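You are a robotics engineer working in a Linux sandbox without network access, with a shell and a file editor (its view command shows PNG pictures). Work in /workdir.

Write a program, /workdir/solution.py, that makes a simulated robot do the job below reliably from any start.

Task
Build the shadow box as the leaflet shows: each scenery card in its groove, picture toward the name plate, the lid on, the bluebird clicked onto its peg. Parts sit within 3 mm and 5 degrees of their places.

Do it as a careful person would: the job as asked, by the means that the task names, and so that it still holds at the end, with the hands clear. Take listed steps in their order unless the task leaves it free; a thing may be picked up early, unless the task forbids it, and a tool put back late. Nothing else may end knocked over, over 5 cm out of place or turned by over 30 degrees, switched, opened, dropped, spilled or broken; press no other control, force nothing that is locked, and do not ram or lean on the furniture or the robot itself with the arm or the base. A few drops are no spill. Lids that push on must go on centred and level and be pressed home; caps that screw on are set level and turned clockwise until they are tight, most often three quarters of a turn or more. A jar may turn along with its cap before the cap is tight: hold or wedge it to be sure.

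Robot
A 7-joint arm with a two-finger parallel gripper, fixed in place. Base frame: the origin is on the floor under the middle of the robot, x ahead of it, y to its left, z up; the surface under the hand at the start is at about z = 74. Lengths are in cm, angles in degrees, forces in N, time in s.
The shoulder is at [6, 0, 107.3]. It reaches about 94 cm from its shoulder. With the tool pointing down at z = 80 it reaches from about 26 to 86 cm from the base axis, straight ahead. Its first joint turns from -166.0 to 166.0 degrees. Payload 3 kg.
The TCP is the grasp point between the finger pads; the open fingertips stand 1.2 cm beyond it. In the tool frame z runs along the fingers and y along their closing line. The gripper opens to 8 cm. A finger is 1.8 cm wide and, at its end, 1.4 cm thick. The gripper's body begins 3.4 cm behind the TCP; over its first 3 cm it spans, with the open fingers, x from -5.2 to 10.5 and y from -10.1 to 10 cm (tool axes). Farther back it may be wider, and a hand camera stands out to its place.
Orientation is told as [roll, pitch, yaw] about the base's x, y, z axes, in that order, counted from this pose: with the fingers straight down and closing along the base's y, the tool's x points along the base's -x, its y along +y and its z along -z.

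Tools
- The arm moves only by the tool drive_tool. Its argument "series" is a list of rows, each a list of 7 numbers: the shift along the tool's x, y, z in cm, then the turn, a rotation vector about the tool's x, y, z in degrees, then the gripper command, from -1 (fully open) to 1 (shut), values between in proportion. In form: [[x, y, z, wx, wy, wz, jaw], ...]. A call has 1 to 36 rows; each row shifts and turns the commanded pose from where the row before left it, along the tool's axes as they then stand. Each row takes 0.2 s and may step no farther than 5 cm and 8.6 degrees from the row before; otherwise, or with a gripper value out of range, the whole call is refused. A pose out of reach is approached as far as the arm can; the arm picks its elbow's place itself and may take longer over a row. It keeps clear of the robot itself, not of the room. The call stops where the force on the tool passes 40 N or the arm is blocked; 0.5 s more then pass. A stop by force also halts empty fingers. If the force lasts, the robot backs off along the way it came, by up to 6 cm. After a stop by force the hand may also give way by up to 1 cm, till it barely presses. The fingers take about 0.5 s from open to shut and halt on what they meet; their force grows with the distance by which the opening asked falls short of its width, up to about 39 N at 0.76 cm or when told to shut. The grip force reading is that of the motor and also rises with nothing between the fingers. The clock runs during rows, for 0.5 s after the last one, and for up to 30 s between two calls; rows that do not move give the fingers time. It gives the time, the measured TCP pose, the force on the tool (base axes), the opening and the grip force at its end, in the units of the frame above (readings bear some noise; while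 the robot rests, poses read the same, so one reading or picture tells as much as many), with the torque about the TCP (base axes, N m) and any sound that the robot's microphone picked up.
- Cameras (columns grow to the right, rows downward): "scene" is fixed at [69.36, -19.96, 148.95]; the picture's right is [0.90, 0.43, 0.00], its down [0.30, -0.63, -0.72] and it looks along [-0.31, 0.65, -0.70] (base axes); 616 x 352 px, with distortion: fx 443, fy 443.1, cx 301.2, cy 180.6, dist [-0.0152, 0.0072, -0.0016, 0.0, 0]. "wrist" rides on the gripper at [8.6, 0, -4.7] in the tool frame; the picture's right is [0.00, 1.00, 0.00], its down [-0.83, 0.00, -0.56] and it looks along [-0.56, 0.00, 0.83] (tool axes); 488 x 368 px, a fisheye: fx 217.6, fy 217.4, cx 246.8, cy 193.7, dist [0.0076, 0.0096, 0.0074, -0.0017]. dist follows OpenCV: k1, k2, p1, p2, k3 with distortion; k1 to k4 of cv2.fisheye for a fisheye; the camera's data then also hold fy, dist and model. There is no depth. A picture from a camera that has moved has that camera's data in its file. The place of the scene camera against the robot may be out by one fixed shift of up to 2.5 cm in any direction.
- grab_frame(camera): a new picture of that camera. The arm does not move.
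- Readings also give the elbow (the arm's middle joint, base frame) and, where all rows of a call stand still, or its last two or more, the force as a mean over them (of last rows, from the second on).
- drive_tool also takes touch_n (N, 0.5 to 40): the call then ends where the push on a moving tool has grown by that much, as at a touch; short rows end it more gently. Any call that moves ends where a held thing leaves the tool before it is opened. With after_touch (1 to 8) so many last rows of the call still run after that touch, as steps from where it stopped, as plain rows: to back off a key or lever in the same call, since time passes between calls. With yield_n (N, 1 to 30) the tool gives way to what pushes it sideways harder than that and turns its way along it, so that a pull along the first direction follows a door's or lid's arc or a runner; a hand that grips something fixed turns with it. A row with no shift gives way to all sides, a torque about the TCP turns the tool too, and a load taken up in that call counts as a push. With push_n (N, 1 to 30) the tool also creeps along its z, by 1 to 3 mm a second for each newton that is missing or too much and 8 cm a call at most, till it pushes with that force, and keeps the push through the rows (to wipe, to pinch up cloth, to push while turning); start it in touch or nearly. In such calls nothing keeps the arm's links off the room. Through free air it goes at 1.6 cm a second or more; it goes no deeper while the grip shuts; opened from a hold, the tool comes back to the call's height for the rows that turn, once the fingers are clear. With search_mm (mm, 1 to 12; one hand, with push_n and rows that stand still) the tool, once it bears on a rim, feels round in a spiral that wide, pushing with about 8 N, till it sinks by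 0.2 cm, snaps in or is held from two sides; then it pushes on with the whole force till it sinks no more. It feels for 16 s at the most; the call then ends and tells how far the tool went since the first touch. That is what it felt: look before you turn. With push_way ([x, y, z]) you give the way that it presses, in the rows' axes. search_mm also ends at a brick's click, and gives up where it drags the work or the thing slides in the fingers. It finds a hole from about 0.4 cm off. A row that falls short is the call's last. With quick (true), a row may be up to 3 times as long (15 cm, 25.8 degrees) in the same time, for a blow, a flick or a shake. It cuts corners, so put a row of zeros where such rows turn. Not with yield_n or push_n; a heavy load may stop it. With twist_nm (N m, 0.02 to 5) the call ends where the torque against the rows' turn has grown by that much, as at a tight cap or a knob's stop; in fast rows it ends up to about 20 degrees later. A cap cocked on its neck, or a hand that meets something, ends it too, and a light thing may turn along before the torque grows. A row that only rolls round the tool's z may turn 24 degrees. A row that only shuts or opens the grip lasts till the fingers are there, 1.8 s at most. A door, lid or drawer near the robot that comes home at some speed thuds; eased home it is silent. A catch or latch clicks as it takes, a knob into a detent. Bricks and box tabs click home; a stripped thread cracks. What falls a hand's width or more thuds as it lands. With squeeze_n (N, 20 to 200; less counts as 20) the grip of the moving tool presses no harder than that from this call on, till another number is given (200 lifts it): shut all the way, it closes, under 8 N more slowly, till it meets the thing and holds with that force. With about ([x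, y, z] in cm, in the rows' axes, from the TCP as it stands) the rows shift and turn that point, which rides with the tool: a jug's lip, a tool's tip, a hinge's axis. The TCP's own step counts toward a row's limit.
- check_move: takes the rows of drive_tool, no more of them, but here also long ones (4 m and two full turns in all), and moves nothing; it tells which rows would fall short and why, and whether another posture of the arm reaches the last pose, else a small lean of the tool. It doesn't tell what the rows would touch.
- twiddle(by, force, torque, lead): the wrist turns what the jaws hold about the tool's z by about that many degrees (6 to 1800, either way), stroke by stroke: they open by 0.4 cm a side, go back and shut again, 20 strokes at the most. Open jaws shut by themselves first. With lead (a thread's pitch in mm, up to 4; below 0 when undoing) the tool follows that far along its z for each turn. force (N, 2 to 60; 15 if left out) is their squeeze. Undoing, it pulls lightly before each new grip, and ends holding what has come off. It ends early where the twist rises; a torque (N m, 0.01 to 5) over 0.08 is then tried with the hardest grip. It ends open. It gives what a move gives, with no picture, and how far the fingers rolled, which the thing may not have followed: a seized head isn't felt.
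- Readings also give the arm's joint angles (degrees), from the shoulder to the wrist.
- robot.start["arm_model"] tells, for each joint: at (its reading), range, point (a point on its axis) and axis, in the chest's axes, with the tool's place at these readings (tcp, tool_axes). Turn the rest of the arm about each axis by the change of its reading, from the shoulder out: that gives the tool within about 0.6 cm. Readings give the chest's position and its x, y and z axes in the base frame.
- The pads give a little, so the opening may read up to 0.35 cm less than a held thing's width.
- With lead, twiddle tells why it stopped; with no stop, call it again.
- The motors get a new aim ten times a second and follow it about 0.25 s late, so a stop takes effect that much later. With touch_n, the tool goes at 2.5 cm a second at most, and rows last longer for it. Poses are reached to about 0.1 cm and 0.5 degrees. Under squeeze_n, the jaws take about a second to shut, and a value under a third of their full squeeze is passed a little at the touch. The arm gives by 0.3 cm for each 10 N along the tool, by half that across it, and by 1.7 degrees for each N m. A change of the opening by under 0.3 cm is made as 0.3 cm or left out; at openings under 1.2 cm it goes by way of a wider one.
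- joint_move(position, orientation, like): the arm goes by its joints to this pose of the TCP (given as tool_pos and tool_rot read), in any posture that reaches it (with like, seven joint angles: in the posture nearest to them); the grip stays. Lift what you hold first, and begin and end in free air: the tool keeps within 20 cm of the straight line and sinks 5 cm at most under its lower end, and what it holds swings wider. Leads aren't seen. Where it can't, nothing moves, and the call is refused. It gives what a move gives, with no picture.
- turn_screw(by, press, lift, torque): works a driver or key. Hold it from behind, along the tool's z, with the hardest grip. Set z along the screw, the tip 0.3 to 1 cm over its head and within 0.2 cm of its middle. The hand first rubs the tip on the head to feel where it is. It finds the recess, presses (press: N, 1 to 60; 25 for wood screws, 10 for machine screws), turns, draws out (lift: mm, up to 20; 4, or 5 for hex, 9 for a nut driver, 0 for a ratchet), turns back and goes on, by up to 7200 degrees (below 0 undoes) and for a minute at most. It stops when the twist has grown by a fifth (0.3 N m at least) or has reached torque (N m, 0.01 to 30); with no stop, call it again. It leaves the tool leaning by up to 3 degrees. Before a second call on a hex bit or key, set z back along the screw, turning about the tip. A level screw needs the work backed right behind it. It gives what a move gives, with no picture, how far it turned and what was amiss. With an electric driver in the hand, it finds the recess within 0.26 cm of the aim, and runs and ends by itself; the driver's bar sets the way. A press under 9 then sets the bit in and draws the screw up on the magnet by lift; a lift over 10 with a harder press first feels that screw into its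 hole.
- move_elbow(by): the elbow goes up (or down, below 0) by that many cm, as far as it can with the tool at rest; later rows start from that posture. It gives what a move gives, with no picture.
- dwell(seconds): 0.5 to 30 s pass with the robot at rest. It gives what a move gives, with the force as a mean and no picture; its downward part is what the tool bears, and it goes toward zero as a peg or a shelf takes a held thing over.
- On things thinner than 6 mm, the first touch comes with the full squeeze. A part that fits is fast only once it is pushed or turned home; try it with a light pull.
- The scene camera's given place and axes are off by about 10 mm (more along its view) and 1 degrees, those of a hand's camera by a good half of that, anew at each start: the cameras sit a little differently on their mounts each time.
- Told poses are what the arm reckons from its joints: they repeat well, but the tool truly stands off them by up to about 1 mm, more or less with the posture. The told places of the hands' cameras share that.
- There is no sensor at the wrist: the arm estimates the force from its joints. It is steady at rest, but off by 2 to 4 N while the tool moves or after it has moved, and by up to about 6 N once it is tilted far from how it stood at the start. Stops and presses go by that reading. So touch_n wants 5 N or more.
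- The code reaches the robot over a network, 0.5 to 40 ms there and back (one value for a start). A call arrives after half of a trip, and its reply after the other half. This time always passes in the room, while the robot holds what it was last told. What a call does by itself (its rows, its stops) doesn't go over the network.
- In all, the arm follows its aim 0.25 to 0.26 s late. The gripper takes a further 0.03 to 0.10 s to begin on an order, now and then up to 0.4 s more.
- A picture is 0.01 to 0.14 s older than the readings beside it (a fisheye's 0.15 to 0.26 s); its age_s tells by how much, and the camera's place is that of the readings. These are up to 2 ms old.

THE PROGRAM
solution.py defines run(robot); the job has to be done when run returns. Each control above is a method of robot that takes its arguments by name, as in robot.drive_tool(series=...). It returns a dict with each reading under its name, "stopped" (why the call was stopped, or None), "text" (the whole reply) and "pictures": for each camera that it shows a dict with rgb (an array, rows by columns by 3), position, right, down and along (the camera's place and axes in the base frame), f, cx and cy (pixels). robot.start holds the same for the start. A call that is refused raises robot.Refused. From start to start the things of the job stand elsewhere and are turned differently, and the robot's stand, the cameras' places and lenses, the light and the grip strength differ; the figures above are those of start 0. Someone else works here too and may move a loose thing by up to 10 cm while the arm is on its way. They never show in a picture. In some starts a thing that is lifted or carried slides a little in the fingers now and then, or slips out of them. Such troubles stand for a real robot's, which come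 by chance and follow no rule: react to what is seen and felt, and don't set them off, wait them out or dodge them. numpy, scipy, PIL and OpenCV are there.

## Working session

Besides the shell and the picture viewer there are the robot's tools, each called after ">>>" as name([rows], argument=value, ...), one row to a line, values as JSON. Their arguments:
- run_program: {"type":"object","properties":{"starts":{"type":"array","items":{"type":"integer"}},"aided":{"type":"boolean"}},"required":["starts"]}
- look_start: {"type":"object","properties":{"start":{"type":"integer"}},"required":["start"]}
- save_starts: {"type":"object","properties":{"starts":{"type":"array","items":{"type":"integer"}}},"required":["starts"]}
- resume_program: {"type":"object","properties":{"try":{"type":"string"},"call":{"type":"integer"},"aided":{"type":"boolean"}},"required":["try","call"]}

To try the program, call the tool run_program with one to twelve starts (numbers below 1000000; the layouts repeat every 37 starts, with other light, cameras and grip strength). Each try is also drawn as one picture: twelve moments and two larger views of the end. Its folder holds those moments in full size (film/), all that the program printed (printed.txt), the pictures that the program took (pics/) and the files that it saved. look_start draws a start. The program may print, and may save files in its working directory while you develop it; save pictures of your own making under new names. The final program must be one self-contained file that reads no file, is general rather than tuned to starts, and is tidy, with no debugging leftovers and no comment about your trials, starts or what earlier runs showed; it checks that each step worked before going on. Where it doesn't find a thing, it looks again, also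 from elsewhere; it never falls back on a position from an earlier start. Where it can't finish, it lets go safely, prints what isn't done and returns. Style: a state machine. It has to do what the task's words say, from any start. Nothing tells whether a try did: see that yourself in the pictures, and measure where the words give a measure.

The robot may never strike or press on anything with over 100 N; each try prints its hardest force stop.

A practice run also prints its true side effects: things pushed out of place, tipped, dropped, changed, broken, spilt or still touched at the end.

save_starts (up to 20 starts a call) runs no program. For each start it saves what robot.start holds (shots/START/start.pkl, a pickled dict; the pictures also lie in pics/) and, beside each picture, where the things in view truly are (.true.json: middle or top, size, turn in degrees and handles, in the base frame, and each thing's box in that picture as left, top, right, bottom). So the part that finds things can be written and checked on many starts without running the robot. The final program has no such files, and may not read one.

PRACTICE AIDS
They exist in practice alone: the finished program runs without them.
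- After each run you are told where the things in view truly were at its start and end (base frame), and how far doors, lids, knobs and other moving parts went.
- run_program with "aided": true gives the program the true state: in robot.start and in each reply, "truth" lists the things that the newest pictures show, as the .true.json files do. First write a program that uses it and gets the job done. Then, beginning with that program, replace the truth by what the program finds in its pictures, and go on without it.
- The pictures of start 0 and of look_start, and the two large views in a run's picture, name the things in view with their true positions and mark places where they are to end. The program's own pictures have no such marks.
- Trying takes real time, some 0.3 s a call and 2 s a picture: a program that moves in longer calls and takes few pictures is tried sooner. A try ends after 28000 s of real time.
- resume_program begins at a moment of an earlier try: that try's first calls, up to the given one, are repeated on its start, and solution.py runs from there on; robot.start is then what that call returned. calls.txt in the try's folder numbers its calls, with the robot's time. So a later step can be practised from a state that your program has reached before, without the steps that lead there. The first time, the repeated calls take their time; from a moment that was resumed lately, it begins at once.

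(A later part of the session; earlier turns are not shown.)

```bash
cd /workdir; cat src/75_grips.py
```

```text
# ---------------------------------------------------------------- grips

LID_GRIP = shift(z=2.65)
BIRD_GRIP = shift(z=2.5)
CARD_FACES = (0.06, 0.4)  # the widths that the fingers may read on a card
SHUT = 0.03  # under this width the fingers hold nothing
NARROW = 1.25  # an opening at which the fingers fit between two other cards

# On a card in its stand, ever further from the plain grip: tip in the stand, way off centre, lean of the hand.
STAND_GRIPS = ((0, 0, 0), (0, 4, 12), (0, 4.5, 20), (0, 5.2, 32), (1.2, 5.4, 33), (2.2, 5.6, 34))

CARD_EDGES = (0, 90, -90, 180)
# For each skew of the fingers to a card's faces: how far the lower pad reaches past the card's edge.
SKEWS = {0: 1.8, 15: 1.7, 25: 1.55, 35: 1.4, 45: 1.15, 55: 0.8, 63: 0.6, 70: 0.4}

Grip = namedtuple("Grip", "cost tool held opening width edge", defaults=[None])


def plain_grip(spin):
    """Straight down on the middle of a card's upper edge."""
    return CARD_TOP @ shift(z=-0.7) @ turn(z=spin) @ FLIP


def spin_of(held):
    return 180 * (held[1, 1] < 0)


def centred(held):
    """A flat thing's pose in the tool's axes once the pads have centred it and turned it parallel to themselves."""
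    x, z = (held[:3, k] * (1, 0, 1) for k in (0, 2))
    return pose(held[:3, 3] * (1, 0, 1), Rotation.from_matrix(np.c_[x, np.cross(z, x), z]).as_matrix())


def is_plain(held):
    """Whether a card hangs straight from the middle of its upper edge."""
    return lean_of(held @ FLIP) < 3 and abs(inverse(held)[0, 3]) < 1.0


def by_faces(held):
    return abs(held[1, 1]) > 0.7


def lowest(solids, place):
    return apply(place, corners_of(solids))[:, 2].min()


def ground_under(points, board):
    """The level of the mat if any of the points is over it or nearly so, and else that of the table."""
    over = np.all(np.abs(apply(inverse(board), points)[:, :2]) < (BOARD_LENGTH / 2 + 0.4, BOARD_WIDTH / 2 + 0.4), axis=1)
    return board[2, 3] - BOARD_THICKNESS * (not over.any())


def card_edge(angle):
    """The edge that is turned this far from the upper one: its middle with z outward, its length, the way across."""
    length, across = (CARD_HEIGHT, CARD_WIDTH) if angle % 180 else (CARD_WIDTH, CARD_HEIGHT)
    return pose(CARD_MIDDLE) @ turn(y=angle) @ shift(z=across / 2), length, across


def next_regrip(held):
    """How to stand a card that is held like this, and the grip to slide to: corner by corner, toward the plain one."""
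    def strain(angle):
        tool = inverse(held @ card_edge(angle)[0])
        return max(-2.5 - tool[2, 3], 0) + max(lean_of(tool @ FLIP) - 50, 0) / 10 + abs(angle) / 1000

    angle = min(CARD_EDGES, key=strain)
    edge, length, across = card_edge(angle)
    way = np.copysign(1, -angle if angle % 180 else inverse(held @ edge)[0, 3])
    corner = edge @ shift(x=way * (length / 2 - 1.2), z=-0.9) @ turn(y=way * 45) @ turn(z=spin_of(held)) @ FLIP
    return shift(z=across) @ inverse(edge), corner if angle else plain_grip(spin_of(held))


def face_grips(colour, card):
    """Ways to take a loose card by its faces at an edge, the best first.

    The fingers may come at a skew from the side that looks up. As they rise, the card swings in between them.
    """
    side, grips = 1 if card[2, 1] > 0 else -1, []
    for angle, skew, lean, offset in product(CARD_EDGES, SKEWS, (0, 15, -15, 30, -30, 45, -45), (0, 0.5, -0.5, 1, -1)):
        if lean * offset < 0 or skew > 45 and (lean or colour != "blue"):
            continue
        edge, length, _ = card_edge(angle)
        cos, sin, depth = np.cos(np.radians(skew)), np.sin(np.radians(skew)), SKEWS[skew]
        if skew and colour != "blue":
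            depth = ((CARD_STILE if angle % 180 else CARD_RAIL) - 0.2) * cos - CARD_THICKNESS / 2 * sin
        width, swing = (depth * sin + CARD_THICKNESS) / cos, turn(x=-side * skew)
        cost = skew / 15 + abs(lean) / 15 + 2 * abs(offset) + abs(angle) / 25
        for opening, spin in product((max(2.4, width + 1.2),) if skew else (2.4, NARROW), (0, 180)):
            aside = width / 2 if skew <= 45 else opening / 2 - 0.1
            tool = (card @ edge @ shift(offset * (length / 2 - 1.1), -side * CARD_THICKNESS / 2) @ swing
                    @ shift(0, side * aside, -depth / 2) @ turn(y=lean) @ shift(z=1.2 - depth / 2) @ turn(z=spin) @ FLIP)
            held, tilt = centred(inverse(tool) @ card @ edge @ swing @ inverse(edge)), lean_of(tool @ FLIP)
            if tilt < 76:
                grips.append(Grip(cost + max(tilt - 45, 0) / 20 + (opening == NARROW) / 2, tool, held, opening, width, angle))
    return sorted(grips, key=lambda grip: grip.cost)


def before_edge(card, grip):
    """The tool's pose from which the fingers slide onto the card, along its faces."""
    return pose(0.8 * (card @ card_edge(grip.edge)[0])[:3, 2]) @ grip.tool


def swing_path(card, grip):
    """The tool's poses while the card swings in between the fingers, about the edge across from them."""
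    foot = (card @ card_edge(grip.edge + 180)[0])[:3, 3]
    spin = rotation_vector((grip.tool @ grip.held @ inverse(card))[:3, :3])
    return [pose(foot + rotation(share * spin) @ (grip.tool[:3, 3] - foot) + 0.5 * share * UP, grip.tool[:3, :3])
            for share in (0.25, 0.5, 0.75, 1)]


def laid_flat(card, board):
    """The card's pose once it has sunk down on the mat."""
    normal = card[:3, 1] * np.sign(card[2, 1])
    axes = Rotation.align_vectors([UP], [normal])[0].as_matrix() @ card[:3, :3]
    return pose((*apply(card, CARD_MIDDLE)[:2], board[2, 3] + CARD_THICKNESS / 2), axes) @ pose(-CARD_MIDDLE)


def ways_to_edge(card, board):
    """Shifts by which a card that lies on the mat comes to jut out over the board's edge; the shortest first."""
    for distance, heading in product(range(1, 30), range(0, 360, 15)):
        way = distance * board[:3, :3] @ rotation((0, 0, heading))[:, 0]
        corners = apply(inverse(board) @ pose(way) @ card, card_solid(CARDS[0]).corners)
        if 1.8 < np.max(np.abs(corners[:, :2]) - (BOARD_LENGTH / 2, BOARD_WIDTH / 2)) < 3.3:
            yield way


def border_pinches(colour, card, board):
    """Ways to pinch a border of a lying card, one finger outside it and one in the window; the best first."""
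    sites = [((x, 0, z), 0, CARD_STILE) for x in (-6, 6) for z in (2.6, 3.8, 5, 6.2, 7.4)]
    sites += [((x, 0, z), 2, CARD_RAIL) for x in (-4, -2, 0, 1.2, 4) for z in (0.65, 9.35)]
    normal, solids, grips = card[:3, 1] * np.sign(card[2, 1]), pierced_card(colour), []
    for (site, axis, width), lean, level in product(sites, (0, 20, -20, 35, -35, 45, -45), (True, False)):
        slope = np.degrees(np.arcsin(min(abs(card[2, axis]), 1)))
        if slope > 22 if level else not 12 < slope < 60:
            continue
        closing = unit(card[:3, axis] * (1, 1, not level))
        down = rotation(lean * closing) @ unit(closing * closing[2] - UP)
        along = np.cross(closing, down)
        slant = np.degrees(np.arcsin(along @ normal))
        tip = 1.2 * down - 0.9 * along * np.clip(slant / 10, -1, 1)
        tool = pose(apply(card, site) - tip - 0.7 * normal, np.c_[along, closing, down])
        opening = width + 0.7
        tips = apply(tool, grid((-0.9, 0.9), (-opening / 2 - 1.4, opening / 2 + 1.4), 1.2))
        raised = max(ground_under(tips, board) - tips[:, 2].min(), 0)
        tool = shift(z=raised) @ tool
        if abs(slant) < 50 and raised < 0.75 and gap(finger_solids(opening), tool, solids, card) > 0.15:
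            cost = abs(slant) / 15 + abs(lean) / 40 + norm(site - CARD_MIDDLE) / 3 + 2 * raised
            grips += [Grip(cost, T, inverse(T) @ card, opening, width) for T in (tool, tool @ turn(z=180))]
    return sorted(grips, key=lambda grip: grip.cost)


def perches(frame, card):
    """Where a card could lie across the frame's walls, with the same face up as now."""
    face = turn(z=180 * (card[2, 1] < 0))
    return [frame @ turn(z=end) @ shift(y=y, z=FRAME_HEIGHT + CARD_THICKNESS / 2) @ turn(x=90) @ face @ pose(-CARD_MIDDLE)
            for y in (-5.1, -2.5, 0, 2.5) for end in (0, 180)]


def resting(bird, held):
    """The held bird's pose, raised or lowered until it or a finger is just over level zero."""
    fingers = lowest(finger_solids(7.5), bird @ inverse(held))
    return shift(z=-min(lowest(BIRD.solids, bird) - 0.1, fingers - 0.2)) @ bird


def standing(held, most):
    """The most upright rest that the hand can give the bird, from which it rocks onto its base; or None."""
    for tilt in sorted(range(-most, most + 1, 2), key=abs):
        bird = resting(turn(x=tilt), held)
        tool = bird @ inverse(held)
        if lowest(PALM + WRIST, tool) > 0.6 and lean_of(tool @ FLIP) < 60:
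            return bird
    return None


def bird_pinches(bird, board):
    """Ways to take the lying bird.

    A hand that leans toward the head and pinches beak and tail can stand it up; any other can only move it.
    """
    along = unit(bird[:3, 0] * (1, 1, 0))
    head = np.cross(along, UP) * np.sign(np.cross(along, UP) @ bird[:3, 2])
    for middle, closing, toward, opening, widths in (((0, 0, BIRD_TIPS), along, head, 7.5, (4.0, 5.2)),
                                                     ((-0.3, 0, 1.5), head, along, 6.6, (2.4, 4.1))):
        middle = apply(bird, middle)
        for lean, side in product((-30, -15, 0, 15, 22, 28, 36, 44), (1, -1)):
            down = -np.cos(np.radians(lean)) * UP - np.sin(np.radians(lean)) * toward
            axes = np.c_[np.cross(side * closing, down), side * closing, down]
            for height in np.arange(0.5, 1.6, 0.1):
                tool = pose(middle + height * UP, axes)
                if gap(finger_solids(opening) + finger_solids(widths[0]), tool, GROUND, board) > 0.17:
                    break
            overlap = BIRD_THICKNESS / 2 - height + np.abs(axes[2, ::2]) @ (0.9, 1.2)
            if overlap > 0.5 and lowest(PALM + WRIST, tool) > board[2, 3] + 0.6:
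                held = inverse(tool) @ bird
                rest = standing(held, 18)
                cost = (abs(lean) / 30 if rest is None else lean_of(rest) / 20 - 6) - 2 * min(overlap, 1.1)
                yield Grip(cost, tool, held, opening, widths)
```

```bash
cd /workdir; cat src/80_job.py | sed -n 1,360p
```

```text
# ---------------------------------------------------------------- the job

PARTS = (*CARDS, "lid", "bird")


class Job:
    """A state machine: each state is a method that returns the next one. A setback leads to recover."""

    TRIES, STEPS = 8, 100  # for each part

    def __init__(self, robot):
        self.robot = robot
        self.arm = Arm(robot)
        self.bench = Bench(robot, self.arm)
        self.surveyed = False
        self.setbacks, self.steps = Counter(), Counter()
        self.boxed_in = set()  # loose cards that wait until the other cards are out of the way
        self.source = None  # where the tool took its load, and the opening it came in with
        self.knocked = False  # whether the load has met something since it was taken

    def run(self):
        state = self.survey
        while state:
            task = self.part if self.surveyed else "survey"
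            self.steps[task] += 1
            if self.steps[task] == self.STEPS:
                state = self.give_up
            try:
                state = state()
            except (Setback, self.robot.Refused, ValueError) as trouble:
                print(f"{task}: {trouble}")
                self.setbacks[task] += 1
                fallback = self.recover if self.setbacks[task] < self.TRIES else self.give_up
                state = {self.give_up: self.put_down, self.put_down: None, self.withdraw: None}.get(state, fallback)
        missing = [part for part in PARTS if part not in self.bench.placed]
        print("Not done: " + ", ".join(missing) if missing else "The shadow box is built.")

    @property
    def part(self):
        """The part whose turn it is."""
        left = [part for part in PARTS if part not in self.bench.placed]
        return next(iter([part for part in left if part in CARDS and part not in self.boxed_in] or left), None)

    def next_step(self):
        bench = self.bench
        if self.part in CARDS and bench.load:
            return self.slot_card if by_faces(bench.held) else self.lay_card
        if self.part in CARDS:
            return self.pick_card if self.part in bench.waiting else self.find_card
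        if self.part == "lid":
            return self.seat_lid if bench.load else self.pick_lid
        if self.part == "bird":
            return self.peg_bird if bench.load else self.find_bird
        return self.withdraw

    # ---- handling

    def shut_on(self, solids, place, opening, widths, firmly=True):
        """Shuts the fingers, gently at first, and checks that they meet the width of the thing."""
        arm, bench = self.arm, self.bench
        arm.grip(0, gently=True)
        if firmly and widths[0] < arm.width < widths[1]:
            arm.grip(0)
        if not widths[0] < arm.width < widths[1]:
            arm.grip(opening)
            raise Setback("the fingers did not get hold")
        bench.load, bench.held = solids, inverse(arm.tool) @ place
        self.source, self.knocked = (arm.tool, opening), False

    def take(self, solids, place, tool, opening, widths):
        """Comes down to the tool pose with the fingers at this opening, and shuts them."""
        self.arm.jaw = 1 - opening / 4
        self.arm.move(shift(z=3) @ tool, step=1.5)
        if self.arm.feel(self.arm.slid(tool)):
            raise Setback("the fingers met something")
        self.shut_on(solids, place, opening, widths)

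    def let_go(self, opening):
        self.arm.grip(opening)
        if self.arm.width < opening - 0.5:
            self.arm.grip(0, gently=True)
            raise Setback("the fingers do not open")
        self.bench.load = []

    def refit_load(self, shape, view, leeway, least):
        """Brings up to date how the load sits in the fingers, in which it may have slid down."""
        view.screens = view.screens[:1]
        seen = best_of(fit(shape, shift(z=-slide) @ self.arm.tool @ self.bench.held, [view], leeway, (10, 7, 5, 3, 2, 2))
                       for slide in (0, 0.6, 1.2))
        if seen.score > least:
            self.bench.held = inverse(self.arm.tool) @ seen.pose
        return seen.score > least

    def clear_for(self, grip, *but):
        """Whether the hand can come to this grip along its fingers, and from above."""
        bench, back = self.bench, grip.tool @ shift(z=-4)
        return (self.arm.reaches(grip.tool, back, shift(z=12) @ grip.tool)
                and gap(PALM + WRIST, grip.tool, GROUND, bench.board) > 0.5
                and all(bench.hand_room(grip.opening, grip.tool @ shift(z=-z), *but) > 0.2 + z / 20 for z in (0, 2))
                and bench.room(finger_solids(0.2), grip.tool, *but) > 0.2
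                and all(bench.hand_room(grip.opening, shift(z=z) @ back) > 0.3 for z in (0, 4)))

    def first_in_reach(self, grips):
        return next((grip for grip in islice(grips, 14) if self.bench.can_go(grip.tool)), None)

    # ---- finding things, at the start and after a setback

    def survey(self):
        bench = self.bench
        bench.mount, bench.frame, bench.lid, bench.bird, bench.waiting = np.eye(4), None, None, None, {}
        bench.board = search_board([View(picture) for picture in self.robot.start["pictures"].values()])
        if self.setbacks["survey"] > 1:
            bench.board = search_board(bench.sweep())
        views = bench.overview(self.fresh_spin("survey"))
        bench.find_board(views)
        bench.balance(views)
        bench.search_frame(views)
        bench.calibrate(views)
        bench.track_board(views)
        bench.sort_cards(CARDS, [shift(x, y) for x, y in STANDS])
        self.surveyed = True
        bench.search_lid(views, [0])
        bench.spot_bird(views)
        return self.next_step

    def fresh_spin(self, step):
        """Each new try looks from another side."""
        return (0, -45, -135, 45, -90)[self.setbacks[step] % 5]

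    def recover(self):
        """Gets the hand clear, and finds the board, the frame, the lid and the bird anew."""
        arm, bench, self.knocked = self.arm, self.bench, True
        if bench.load and arm.width < SHUT:
            bench.load = []
            if self.part in CARDS:
                card = arm.tool @ bench.held
                below = flat(*apply(card, CARD_MIDDLE)[:2], bench.board[2, 3], yaw_of(card))
                bench.fallen[self.part] = below @ turn(x=90) @ pose(-CARD_MIDDLE)
        arm.move(arm.tool @ shift(z=-2 * (not bench.load)), step=0.7)
        arm.rise(4)
        if not self.surveyed:
            return self.survey
        bench.go(shift(z=1) @ arm.tool)
        if not bench.load:
            arm.jaw = -1.0
        views = bench.overview(self.fresh_spin(self.part))
        bench.track_board(views)
        if "lid" in bench.placed:
            bench.search_lid(views, [LID_SEAT])
            bench.frame = bench.frame_under_lid()
        else:
            bench.search_frame(views)
            if not (bench.load and self.part == "lid"):
                bench.search_lid(views, [0, LID_SEAT] if self.part == "lid" else [0])
        if self.part and not (bench.load and self.part == "bird"):
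            bench.spot_bird(views)
        return self.next_step

    def give_up(self):
        """Puts back what is in the hand."""
        if self.bench.load:
            tool, opening = self.source
            self.bench.go(shift(z=3) @ tool)
            self.arm.feel(tool, step=0.3)
            self.let_go(opening)
        return self.withdraw

    def put_down(self):
        """Lets go of the load right here, on whatever is under it."""
        arm = self.arm
        if arm.width > SHUT:
            arm.feel(shift(z=TABLE_LEVEL + 2 - arm.tool[2, 3]) @ arm.tool)
        self.let_go(min(arm.width + 2, 8))
        return self.withdraw

    def withdraw(self):
        self.arm.rise(6)
        self.bench.go(shift(z=1) @ self.arm.tool)
        return None

    # ---- the cards

    def choose_stand_grip(self, card):
        """The plainest grip that is in reach: how the fingers tip the card, and the tool's pose on it."""
        arm, bench, colour = self.arm, self.bench, self.part
        near, groove = np.sign(apply(inverse(card), arm.shoulder)), bench.groove(colour)
        spins = sorted((0, 180), key=lambda spin: max(abs(arm.roll(T @ plain_grip(spin))) for T in (card, groove)))
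        for (tip, offset, lean), spin in product(STAND_GRIPS, spins):
            tipped, grip = turn(x=-near[1] * tip), plain_grip(spin)
            if lean:
                grip = CARD_TOP @ shift(x=near[0] * offset, z=-0.3) @ turn(y=near[0] * lean) @ turn(z=spin) @ FLIP
            tool = card @ tipped @ grip
            if (arm.reaches(tool, shift(z=14.5) @ tool) and bench.hand_room(2.4, tool, colour) > 0.55
                    and bench.can_go(tool, shift(z=14.5) @ tool, groove @ plain_grip(spin))):
                return tipped, grip
        raise Setback("the card is out of reach")

    def pick_card(self):
        arm, bench, colour = self.arm, self.bench, self.part
        card = bench.board @ bench.waiting[colour]
        tipped, grip = self.choose_stand_grip(card)
        near = np.sign(apply(inverse(card), arm.shoulder)[1])
        arm.jaw = -1.0
        views = [bench.look_from(card @ shift(y=near * 6.5, z=8) @ grip)]
        arm.move(card @ shift(y=near * 2.5, z=7) @ grip)
        views.append(bench.look())
        screens = bench.obstacles(colour, "stands")
        costs = dict(zip(bench.waiting, face_costs(card, bench.waiting, views, screens, STAND_LEANS)[0]))
        if min(costs.values()) < min(costs[colour] - 0.15, 0.35):
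            bench.sort_cards(list(bench.waiting), list(bench.waiting.values()))
            raise Setback("another card is in this stand")
        seen = best_of(fit(CARD_SHAPES[colour], card @ turn(x=lean), views, (1, 0.1, 0.05, 3, 0.05, 1), (6, 4, 3, 2, 2),
                           screens) for lean in STAND_LEANS)
        if seen.score < 0.55:
            bench.fallen[colour] = bench.board @ bench.waiting.pop(colour)
            raise Setback("the card is not in its stand")
        front, back = face_costs(seen.pose, [colour], views, screens)[:, 0]
        if back < front - 0.2:
            bench.waiting[colour] = bench.waiting[colour] @ turn(z=180)
            raise Setback("the card faces the other way")
        card = upright(seen.pose) @ tipped
        self.take([card_solid(colour)], card, card @ grip, 2.4, CARD_FACES)
        bench.held = centred(bench.held)
        del bench.waiting[colour]
        arm.move(card @ shift(z=2.2) @ inverse(card) @ arm.tool, step=0.5)
        return self.slot_card

    def regrip_card(self):
        """Stands the card on the mat, loose between the fingers, and slides these along it to a better grip."""
        arm, bench, colour = self.arm, self.bench, self.part
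        stance, grip = next_regrip(bench.held)
        ends = arm.tool[:3, 3], bench.frame[:3, 3]

        def bother(card):
            return sum(norm(apply(card, CARD_MIDDLE) - end) for end in ends) / 10 + abs(arm.roll(card @ grip)) / 60

        def suits(card):
            tools = card @ inverse(bench.held), card @ grip
            return (np.all(np.abs(apply(inverse(bench.board) @ card, corners_of(bench.load))[:, :2])
                           < (BOARD_LENGTH / 2 - 1, BOARD_WIDTH / 2 - 1))
                    and all(arm.stretch(T) < 66 and abs(arm.roll(T)) < 135 for T in tools)
                    and bench.room(bench.load, card) > 2.5 and all(bench.hand_room(NARROW, T) > 1.5 for T in tools)
                    and bench.can_go(*tools))

        cards = (spot @ turn(z=yaw) @ stance for spot in bench.mat_spots(4) for yaw in range(0, 360, 30))
        card = next(filter(suits, sorted(cards, key=bother)), None)
        if card is None:
            raise Setback("there is no room to stand the card")
        bench.go(shift(z=4) @ card @ inverse(bench.held))
        touched = arm.feel(shift(z=-5.5) @ arm.tool, step=0.3)
        spot = upright(arm.tool @ bench.held @ inverse(stance))
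        if not touched or spot[2, 3] - bench.board[2, 3] > 2.4:
            raise Setback("the card does not stand on the mat")
        spot[2, 3] = bench.board[2, 3]
        source = self.source
        self.let_go(NARROW)
        bench.fallen[colour] = card = spot @ stance
        deeper = min(apply(card, corners_of([card_solid(colour)]))[:, 2].max() - arm.tool[2, 3], 0)
        arm.move(shift(z=deeper) @ arm.tool, card @ grip, step=1)
        self.shut_on([card_solid(colour)], card, NARROW, CARD_FACES)
        bench.held, self.source = centred(bench.held), source
        del bench.fallen[colour]
        return self.slot_card

    def slot_card(self):
        """The card has little play between the walls, so it goes in aslant, one lower corner after the other."""
        arm, bench, colour = self.arm, self.bench, self.part
        depth, near = FRAME_HEIGHT - FRAME_FLOOR, np.sign(apply(inverse(bench.frame), arm.shoulder)[0])
        corner = shift(x=near * CARD_WIDTH / 2)

        def tool_for(height, aside=0.0, slant=0.0):
            card = shift(near * aside, 0, height) @ corner @ turn(y=near * slant) @ inverse(corner)
            return bench.groove(colour) @ card @ inverse(bench.held)

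        def height():
            return (arm.tool @ bench.held)[2, 3] - bench.groove(colour)[2, 3]

        if not is_plain(bench.held):
            return self.regrip_card
        view = bench.look_from(tool_for(depth + 3) @ shift(x=-4))
        bench.track_frame(view)
        view.screens = []
        seen = (fit_knocked_card if self.knocked else fit_held_card)(view, arm.tool @ bench.held, colour)
        if seen.score > 0.5:
            bench.held = inverse(arm.tool) @ seen.pose
        if not is_plain(bench.held):
            return self.regrip_card
        arm.move(tool_for(depth + 1.5, -0.3, 8), step=2)
        bench.track_frame(bench.look())
        tip, middle = (bench.held @ corner)[:3, 3], apply(bench.held, CARD_MIDDLE)
        stuck = (arm.feel(*(arm.slid(tool_for(depth + z, -0.3, 8), tip) for z in (1.2, -0.9)), force=10, step=0.25)
                 or arm.feel(tool_for(depth - 0.9, 0.1, 8), tool_for(depth - 1.3, 0.2), force=10, step=0.25)
                 or arm.feel(*(arm.slid(tool_for(z), middle) for z in (depth - 1.8, 0.1)), force=10))
        if stuck and height() > 2.4:
            arm.rise(depth + 2 - height())
            raise Setback("the card does not go into its groove")
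        self.let_go(NARROW)
        bench.fallen[colour] = bench.groove(colour)
        arm.rise(8)
        return self.check_card

    def check_card(self):
        """Looks from the name plate's side for the card's picture, down in its groove."""
        arm, bench, colour = self.arm, self.bench, self.part
        above, groove = arm.tool, bench.groove(colour)
        screens = [(FRAME.solids + bench.slotted(), bench.frame)]
        for forward in (6, 4, 8):
            arm.move(pose(-forward * bench.frame[:3, 1]) @ above)
            view = bench.look()
            seen = fit(CARD_SHAPES[colour], groove, [view], (0.1, 0.05, 0.5, 0.3, 0.3, 0.3), (4, 3, 2), screens)
            front, back = face_costs(groove, [colour], [view])[:, 0]
            if seen.score > 0.5 and abs(difference(groove, seen.pose)[2]) < 0.4 and front < back:
                return self.card_done()
        raise Setback("the card is not in its groove")

    def card_done(self):
        del self.bench.fallen[self.part]
        self.bench.placed.append(self.part)
        return self.next_step

    # ---- a card that has got loose

    def find_card(self):
        bench, colour = self.bench, self.part
        self.arm.jaw = -1.0
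        bench.search_card(colour, self.fresh_spin(colour))
        card = bench.fallen[colour]
        miss = difference(bench.groove(colour), card)
        if norm(miss[:3]) < 0.4 and norm(miss[3:]) < 4:
            return self.card_done()
        for x, y in STANDS:
            miss = difference(bench.board @ shift(x, y), card)
            if abs(miss[0]) < 4.5 and norm(miss[1:3]) < 0.5 and lean_of(card) < 5:
                bench.waiting[colour] = inverse(bench.board) @ upright(bench.fallen.pop(colour))
                return self.pick_card
        return self.lift_card

    def free_face_grips(self, card):
        """The grips by the faces that have room, and that lead on to the groove."""
        arm, bench, colour = self.arm, self.bench, self.part
        return (grip for grip in face_grips(colour, card)
                if arm.reaches(bench.groove(colour) @ plain_grip(spin_of(grip.held)))
                and gap(PALM + WRIST, np.eye(4), [card_solid(colour)], grip.held) > 0.3
                and gap(finger_solids(grip.opening), grip.tool, GROUND, bench.board) > 0
                and all(self.clear_for(grip._replace(tool=T), colour) for T in (grip.tool, before_edge(card, grip)))
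                and all(bench.hand_room(0.2, T, colour) > 0.2 for T in swing_path(card, grip)))

    def lift_card(self):
        """Takes the loose card by its faces, if there is room for that."""
        arm, bench, colour = self.arm, self.bench, self.part
        card = bench.fallen[colour]
        grip = self.first_in_reach(self.free_face_grips(card))
        if grip is None:
            return self.drag_card if colour == "blue" else self.pinch_card
        arm.jaw = 1 - grip.opening / 4
        before = before_edge(card, grip)
        bench.go(before @ shift(z=-4))
        arm.move(before @ shift(z=-1.5), step=1)
```

```bash
cd /workdir; cat src/80_job.py | sed -n 361,700p
```

```text
        arm.feel(before @ shift(z=0.2), force=6, step=0.15)
        if norm(difference(before, arm.tool)[:3]) < 0.5:
            arm.feel(grip.tool @ inverse(before) @ arm.tool, step=0.2)
        if norm(difference(grip.tool, arm.tool)[:3]) > 0.5:
            raise Setback("the fingers met something")
        arm.grip(0, gently=True)
        if arm.width > 1.4 * grip.width + 0.3:
            arm.grip(grip.opening)
            raise Setback("there is more than the card between the fingers")
        arm.move(*swing_path(card, grip), step=0.5)
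        self.shut_on([card_solid(colour)], arm.tool @ grip.held, grip.opening, CARD_FACES)
        self.source = grip.tool, grip.opening
        del bench.fallen[colour]
        arm.rise(3)
        return self.slot_card

    def postpone_card(self):
        if self.part in self.boxed_in or not self.bench.waiting:
            raise Setback("there is no way to take the card")
        self.boxed_in.add(self.part)
        return self.next_step

    def drag_card(self):
        """Slides the lying card under the fingertips till it juts out over the board's edge."""
        arm, bench, colour = self.arm, self.bench, self.part
        card = bench.fallen[colour]
        lying, point = laid_flat(card, bench.board), apply(card, CARD_MIDDLE) + 1.3 * UP
        column = [box((-CARD_WIDTH / 2, CARD_WIDTH / 2), (-3, 3), (0, CARD_HEIGHT))]
        tools = [pose(point, arm.axes_at(point, spin, (0, 0, 0))) for spin in range(-180, 91, 30)]
        tools = [T for T in sorted(tools, key=lambda T: abs(arm.roll(T))) if bench.hand_room(0, T, colour) > 0.5]

        def tool_along(way):
            shifts = [pose(share * way) for share in np.linspace(0, 1, int(norm(way)) + 2)]
            rooms = np.minimum([bench.room(column, T @ lying, colour) for T in shifts], 0.3)
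            if rooms[-1] < 0.3 or np.any(rooms < np.maximum.accumulate(rooms) - 0.2):
                return None
            tool = next((tool for tool in tools if arm.reaches(tool, shifts[-1] @ tool)
                         and all(bench.hand_room(0, T @ tool, colour) > 0.5 for T in shifts)), None)
            if tool is not None and self.first_in_reach(self.free_face_grips(shifts[-1] @ lying)):
                return tool if bench.can_go(tool, shifts[-1] @ tool) else None

        for way in ways_to_edge(lying, bench.board) if abs(card[2, 1]) > 0.85 else ():
            tool = tool_along(way)
            if tool is not None:
                break
        else:
            return self.postpone_card
        arm.jaw = 1.0
        bench.go(shift(z=2.5) @ tool)
        if not arm.feel(shift(z=-1.5) @ tool, force=6, step=0.25):
            raise Setback("the card is not where it was")
        arm.drive(arm.still(4) + arm.rows_through(arm.lines(arm.tool, [pose(way) @ arm.tool], 0.8)), push_n=7)
        bench.fallen[colour] = pose(way) @ lying
        arm.rise(2)
        return self.recover

    def pinch_card(self):
        """Lifts the lying card by one of its borders."""
        arm, bench, colour = self.arm, self.bench, self.part
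        card = bench.fallen[colour]
        free = (grip for grip in border_pinches(colour, card, bench.board)
                if gap(PALM + WRIST, grip.tool, [card_solid(colour)], card) > 0.3 and self.clear_for(grip, colour))
        grip = self.first_in_reach(free)
        if grip is None:
            return self.postpone_card
        arm.jaw = 1 - grip.opening / 4
        bench.go(grip.tool @ shift(z=-4))
        arm.move(grip.tool @ shift(z=-1.8), step=1)
        arm.feel(arm.slid(grip.tool @ shift(z=-1)), arm.slid(shift(z=-0.4) @ grip.tool), force=6, step=0.15)
        if arm.tool[2, 3] > grip.tool[2, 3] + 0.4:
            raise Setback("the fingers met something")
        self.shut_on([card_solid(colour)], card, grip.opening, (grip.width - 0.35, grip.width + 0.3), firmly=False)
        del bench.fallen[colour]
        arm.rise(4)
        return self.lay_card

    def lay_card(self):
        """Lays the pinched card on top of the frame, where the fingers can get at its faces."""
        arm, bench, colour = self.arm, self.bench, self.part
        opening, choices = self.source[1], []

        def tool_over(perch):
            tool = perch @ inverse(bench.held)
            return next((shift(z=z) @ tool for z in np.arange(0.2, 1.5, 0.1)
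                         if bench.hand_room(opening, shift(z=z) @ tool) > 0.1), None)

        for index, perch in enumerate(perches(bench.frame, arm.tool @ bench.held)):
            tool = tool_over(perch)
            grip = tool is not None and arm.reaches(tool, shift(z=6) @ tool) and next(self.free_face_grips(perch), None)
            if grip:
                choices.append((grip.cost + tool[2, 3] + abs(arm.roll(tool)) / 200, index, tool, perch))
        for _, _, tool, perch in sorted(choices):
            if bench.can_go(tool) and self.first_in_reach(self.free_face_grips(perch)):
                break
        else:
            raise Setback("there is no way to lay the card on the frame")
        frame = bench.frame
        bench.track_frame(bench.look_from(shift(z=5) @ tool))
        tool, perch = (bench.frame @ inverse(frame) @ T for T in (tool, perch))
        arm.move(shift(z=1.5) @ tool, step=1)
        arm.feel(arm.slid(tool), step=0.25)
        self.let_go(opening)
        bench.fallen[colour] = perch
        arm.move(arm.tool @ shift(z=-3), step=0.7)
        return self.find_card

    # ---- the lid

    def lid_seat(self):
        """Of the two ways round that the held lid can go on, the one that suits the arm."""
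        seats = [self.bench.frame @ shift(z=LID_SEAT) @ turn(z=flip) for flip in (0, 180)]
        return min(seats, key=lambda seat: abs(self.arm.roll(seat @ inverse(self.bench.held))))

    def choose_lid_grip(self):
        """A grip on the lid's block, across or along it, and the width that goes with it."""
        arm, bench = self.arm, self.bench
        choices = []
        for spin, lean in product((90, 270, 0, 180), (0, 14, -14, 26, -26)):
            grip = shift(z=abs(lean) / 70) @ LID_GRIP @ turn(z=spin) @ FLIP @ turn(y=lean)
            width, tool = 2.2 if spin % 180 else 4.8, bench.lid @ grip
            seats = [bench.frame @ shift(z=LID_SEAT + 8) @ turn(z=flip) @ grip for flip in (0, 180)]
            if arm.reaches(tool, shift(z=14.5) @ tool) and any(map(arm.reaches, seats)):
                room = min(bench.hand_room(width + 2.4, shift(z=z) @ tool, "lid") for z in (0, 5))
                if room > 0.5:
                    merit = min(room, 2.5) - abs(arm.roll(tool)) / 200 - width / 5 - abs(lean) / 10
                    choices.append((merit, grip, width))
        if not choices:
            raise Setback("the lid is out of reach")
        return max(choices, key=lambda choice: choice[0])[1:]

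    def pick_lid(self):
        arm, bench = self.arm, self.bench
        grip, width = self.choose_lid_grip()
        arm.jaw = -1.0
        bench.track_lid(bench.look_from(shift(z=13) @ bench.lid @ grip))
        arm.move(shift(z=5) @ bench.lid @ grip, step=2)
        bench.track_lid(bench.look())
        self.take(LID.solids, bench.lid, bench.lid @ grip, width + 2.4, (width - 0.4, width + 0.3))
        bench.lid = None
        arm.rise(3)
        return self.seat_lid

    def seat_lid(self):
        arm, bench = self.arm, self.bench

        def tool_for(height):
            return shift(z=height) @ self.lid_seat() @ inverse(bench.held)

        def height():
            return (arm.tool @ bench.held)[2, 3] - self.lid_seat()[2, 3]

        def refit(view):
            if not self.refit_load(LID, view, (0.5, 0.5, 0.5, 5, 5, 5), 0.5):
                raise Setback("the lid does not sit in the fingers as it did")

        refit(bench.look_from(tool_for(8)))
        bench.track_frame(bench.look())
        arm.move(tool_for(2.5), step=2)
        refit(bench.look())
        arm.feel(*(arm.slid(tool_for(z), bench.held[:3, 3]) for z in (1.6, -1.0)), step=0.25)
        if height() > 0.4:
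            refit(bench.look())
        if height() > 0.4:
            arm.seek(4)
        if height() > 0.4:
            raise Setback("the lid does not go on")
        arm.press(20)
        self.let_go(arm.width + 2)
        bench.lid = self.lid_seat()
        arm.rise(9)
        bench.track_lid(bench.look())
        miss = difference(self.lid_seat(), bench.lid)
        if abs(miss[2]) > 0.35 or norm(miss[3:5]) > 1.5:
            raise Setback("the lid is not level on the frame")
        bench.frame = bench.frame_under_lid()
        bench.placed.append("lid")
        return self.next_step

    # ---- the bird

    def bird_seat(self):
        return flat(*apply(self.bench.lid, (0, 0, LID_BLOCK)), yaw_of(self.bench.frame_under_lid()))

    def find_bird(self):
        self.arm.jaw = -1.0
        self.bench.search_bird()
        return self.pick_bird if lean_of(self.bench.bird) < 20 else self.pinch_bird

    def free_pinches(self, grips):
        """Of these grips on the bird, the ones that have room; the best first."""
        arm, choices = self.arm, []
        for grip in grips:
            if arm.reaches(grip.tool, shift(z=15) @ grip.tool):
                room = min(self.bench.hand_room(grip.opening, shift(z=z) @ grip.tool, "bird") for z in (0, 5, 10))
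                strain = abs(arm.roll(grip.tool)) / 150 + max(arm.stretch(grip.tool) - 64, 0) / 4
                choices += [grip._replace(cost=grip.cost - min(room, 3) / 2 + strain)] * bool(room > 0.7)
        return sorted(choices, key=lambda grip: grip.cost)

    def pinch_bird(self):
        arm, bench = self.arm, self.bench
        grip = self.first_in_reach(self.free_pinches(bird_pinches(bench.bird, bench.board)))
        if grip is None:
            raise Setback("the bird is out of reach")
        view = bench.look_from(shift(z=5) @ grip.tool)
        seen = fit(BIRD, bench.bird, [view], (0.3, 0.3, 0.1, 3, 3, 3), (6, 4, 3, 2, 2), bench.obstacles("bird"))
        if seen.score < 0.5:
            raise Setback("the bird is not where it was")
        self.take(BIRD.solids, bench.bird, grip.tool, grip.opening, grip.width)
        bench.bird = None
        arm.rise(4)
        return self.set_down_bird

    def set_down_bird(self):
        """Stands the bird on a free part of the mat, or, where this grip cannot, lays it there."""
        arm, bench = self.arm, self.bench
        self.refit_load(BIRD, bench.look(), (0.3, 0.3, 0.3, 8, 8, 8), 0.5)
        rest = standing(bench.held, 22)
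        next_grips = [Grip(0, BIRD_GRIP @ turn(z=spin) @ FLIP, None, 4, None) for spin in (0, 180)]
        if rest is None:
            bird = arm.tool @ bench.held
            rest = resting(turn(z=-yaw_of(bird)) @ pose(axes=bird[:3, :3]), bench.held)
            lying = shift(z=1.2) @ turn(x=np.copysign(BIRD_LYING, rest[2, 1]))
            next_grips = [g for g in bird_pinches(lying, np.eye(4)) if standing(g.held, 14) is not None]
        grip = rest @ inverse(bench.held)

        def bother(spot):
            crosswise = abs(np.cross(spot[:3, 0], unit(spot[:3, 3] - arm.shoulder))[2])
            return (5 * crosswise + abs(arm.roll(spot @ grip)) / 150 + abs(arm.stretch(spot @ grip) - 55) / 10
                    - min(norm(spot[:2, 3] - bench.frame[:2, 3]), 30) / 4)

        def suits(spot):
            return (arm.reaches(spot @ grip) and bench.room(BIRD_BULK, spot) > 5
                    and bench.hand_room(7.5, spot @ grip) > 1.5
                    and self.free_pinches(g._replace(tool=spot @ g.tool) for g in next_grips)
                    and bench.can_go(spot @ grip))

        spots = sorted((spot @ turn(z=yaw) for spot in bench.mat_spots(8) for yaw in range(0, 360, 15)), key=bother)
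        spot = next(filter(suits, spots), None)
        if spot is None:
            raise Setback("there is no room to set the bird down")
        bench.go(shift(z=3) @ spot @ grip)
        arm.feel(arm.slid(spot @ grip), step=0.3)
        if arm.tool[2, 3] - (spot @ grip)[2, 3] > 1.6:
            raise Setback("something is in the way on the mat")
        self.let_go(7.5)
        bench.expect_bird(arm.tool @ bench.held)
        arm.rise(5)
        return self.find_bird

    def pick_bird(self):
        """Takes the standing bird from above by its flat sides."""
        arm, bench = self.arm, self.bench
        bird = upright(bench.bird)
        grips = [BIRD_GRIP @ turn(z=spin) @ FLIP for spin in (0, 180)]
        grip = min(grips, key=lambda g: max(100, *(abs(arm.roll(T @ g)) for T in (bird, bench.frame))))
        if bench.hand_room(4, bird @ grip, "bird") < 0.5:
            raise Setback("there is no room to take the bird")
        view = bench.look_from(shift(z=5) @ bird @ grip)
        seen = fit(BIRD, bird, [view], (0.5, 0.5, 0.05, 0.1, 0.1, 5), (6, 4, 3, 2, 2))
        if seen.score < 0.5:
            raise Setback("the bird is not where it was")
        bird = upright(seen.pose)
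        self.take(BIRD.solids, bird, bird @ grip, 4, (1.0, 1.7))
        bench.held, bench.bird = centred(bench.held), None
        if norm(difference(self.bird_seat(), bird)[:3]) < 0.5:
            return self.press_bird
        arm.rise(3)
        return self.peg_bird

    def peg_bird(self):
        arm, bench = self.arm, self.bench

        def tool_for(height):
            return shift(z=height) @ self.bird_seat() @ inverse(bench.held)

        def correct(view):
            bench.track_lid(view)
            self.refit_load(BIRD, view, (0.02, 0.02, 0.3, 0.3, 2, 0.3), 0.45)

        def on_peg():
            return arm.heard("snap", "click") or difference(self.bird_seat(), arm.tool @ bench.held)[2] < 0.65

        if not by_faces(bench.held) or lean_of(bench.held @ FLIP) > 15:
            return self.set_down_bird
        correct(bench.look_from(tool_for(7)))
        arm.move(tool_for(2.6), step=2)
        correct(bench.look())
        arm.sounds.clear()
        arm.feel(*(arm.slid(tool_for(z), bench.held[:3, 3]) for z in (1.6, -0.6)), step=0.2)
        if not on_peg():
            arm.seek(4)
        if not on_peg():
            raise Setback("the socket does not find the peg")
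        return self.press_bird

    def press_bird(self):
        arm, bench = self.arm, self.bench
        askew = difference(self.bird_seat(), arm.tool @ bench.held)[5]
        if abs(askew) > 2:
            arm.move(arm.tool @ turn(z=askew))
        for force in (16, 24, 32):
            if not arm.heard("snap", "click"):
                arm.press(force)
        arm.press(8)
        self.let_go(4)
        bench.expect_bird(self.bird_seat())
        arm.rise(8)
        return self.check_bird

    def check_bird(self):
        arm, bench = self.arm, self.bench
        spin = arm.spin_and_tilt(arm.tool)[0]
        views = [bench.look_from(arm.gaze(apply(bench.bird, (0, 0, 2)), 18, spin, sideways)) for sideways in (20, -20)]
        bench.track_lid(views[-1])
        seen = fit(BIRD, self.bird_seat(), views, (0.3, 0.3, 0.3, 3, 3, 5), (6, 4, 3, 2, 2))
        miss = difference(self.bird_seat(), seen.pose)
        if seen.score < 0.5 or norm(miss[:3]) > 0.3 or norm(miss[3:]) > 5 or not arm.heard("snap", "click"):
            raise Setback("the bird is not clicked onto its peg")
        bench.placed.append("bird")
        return self.next_step


def run(robot):
    Job(robot).run()
```

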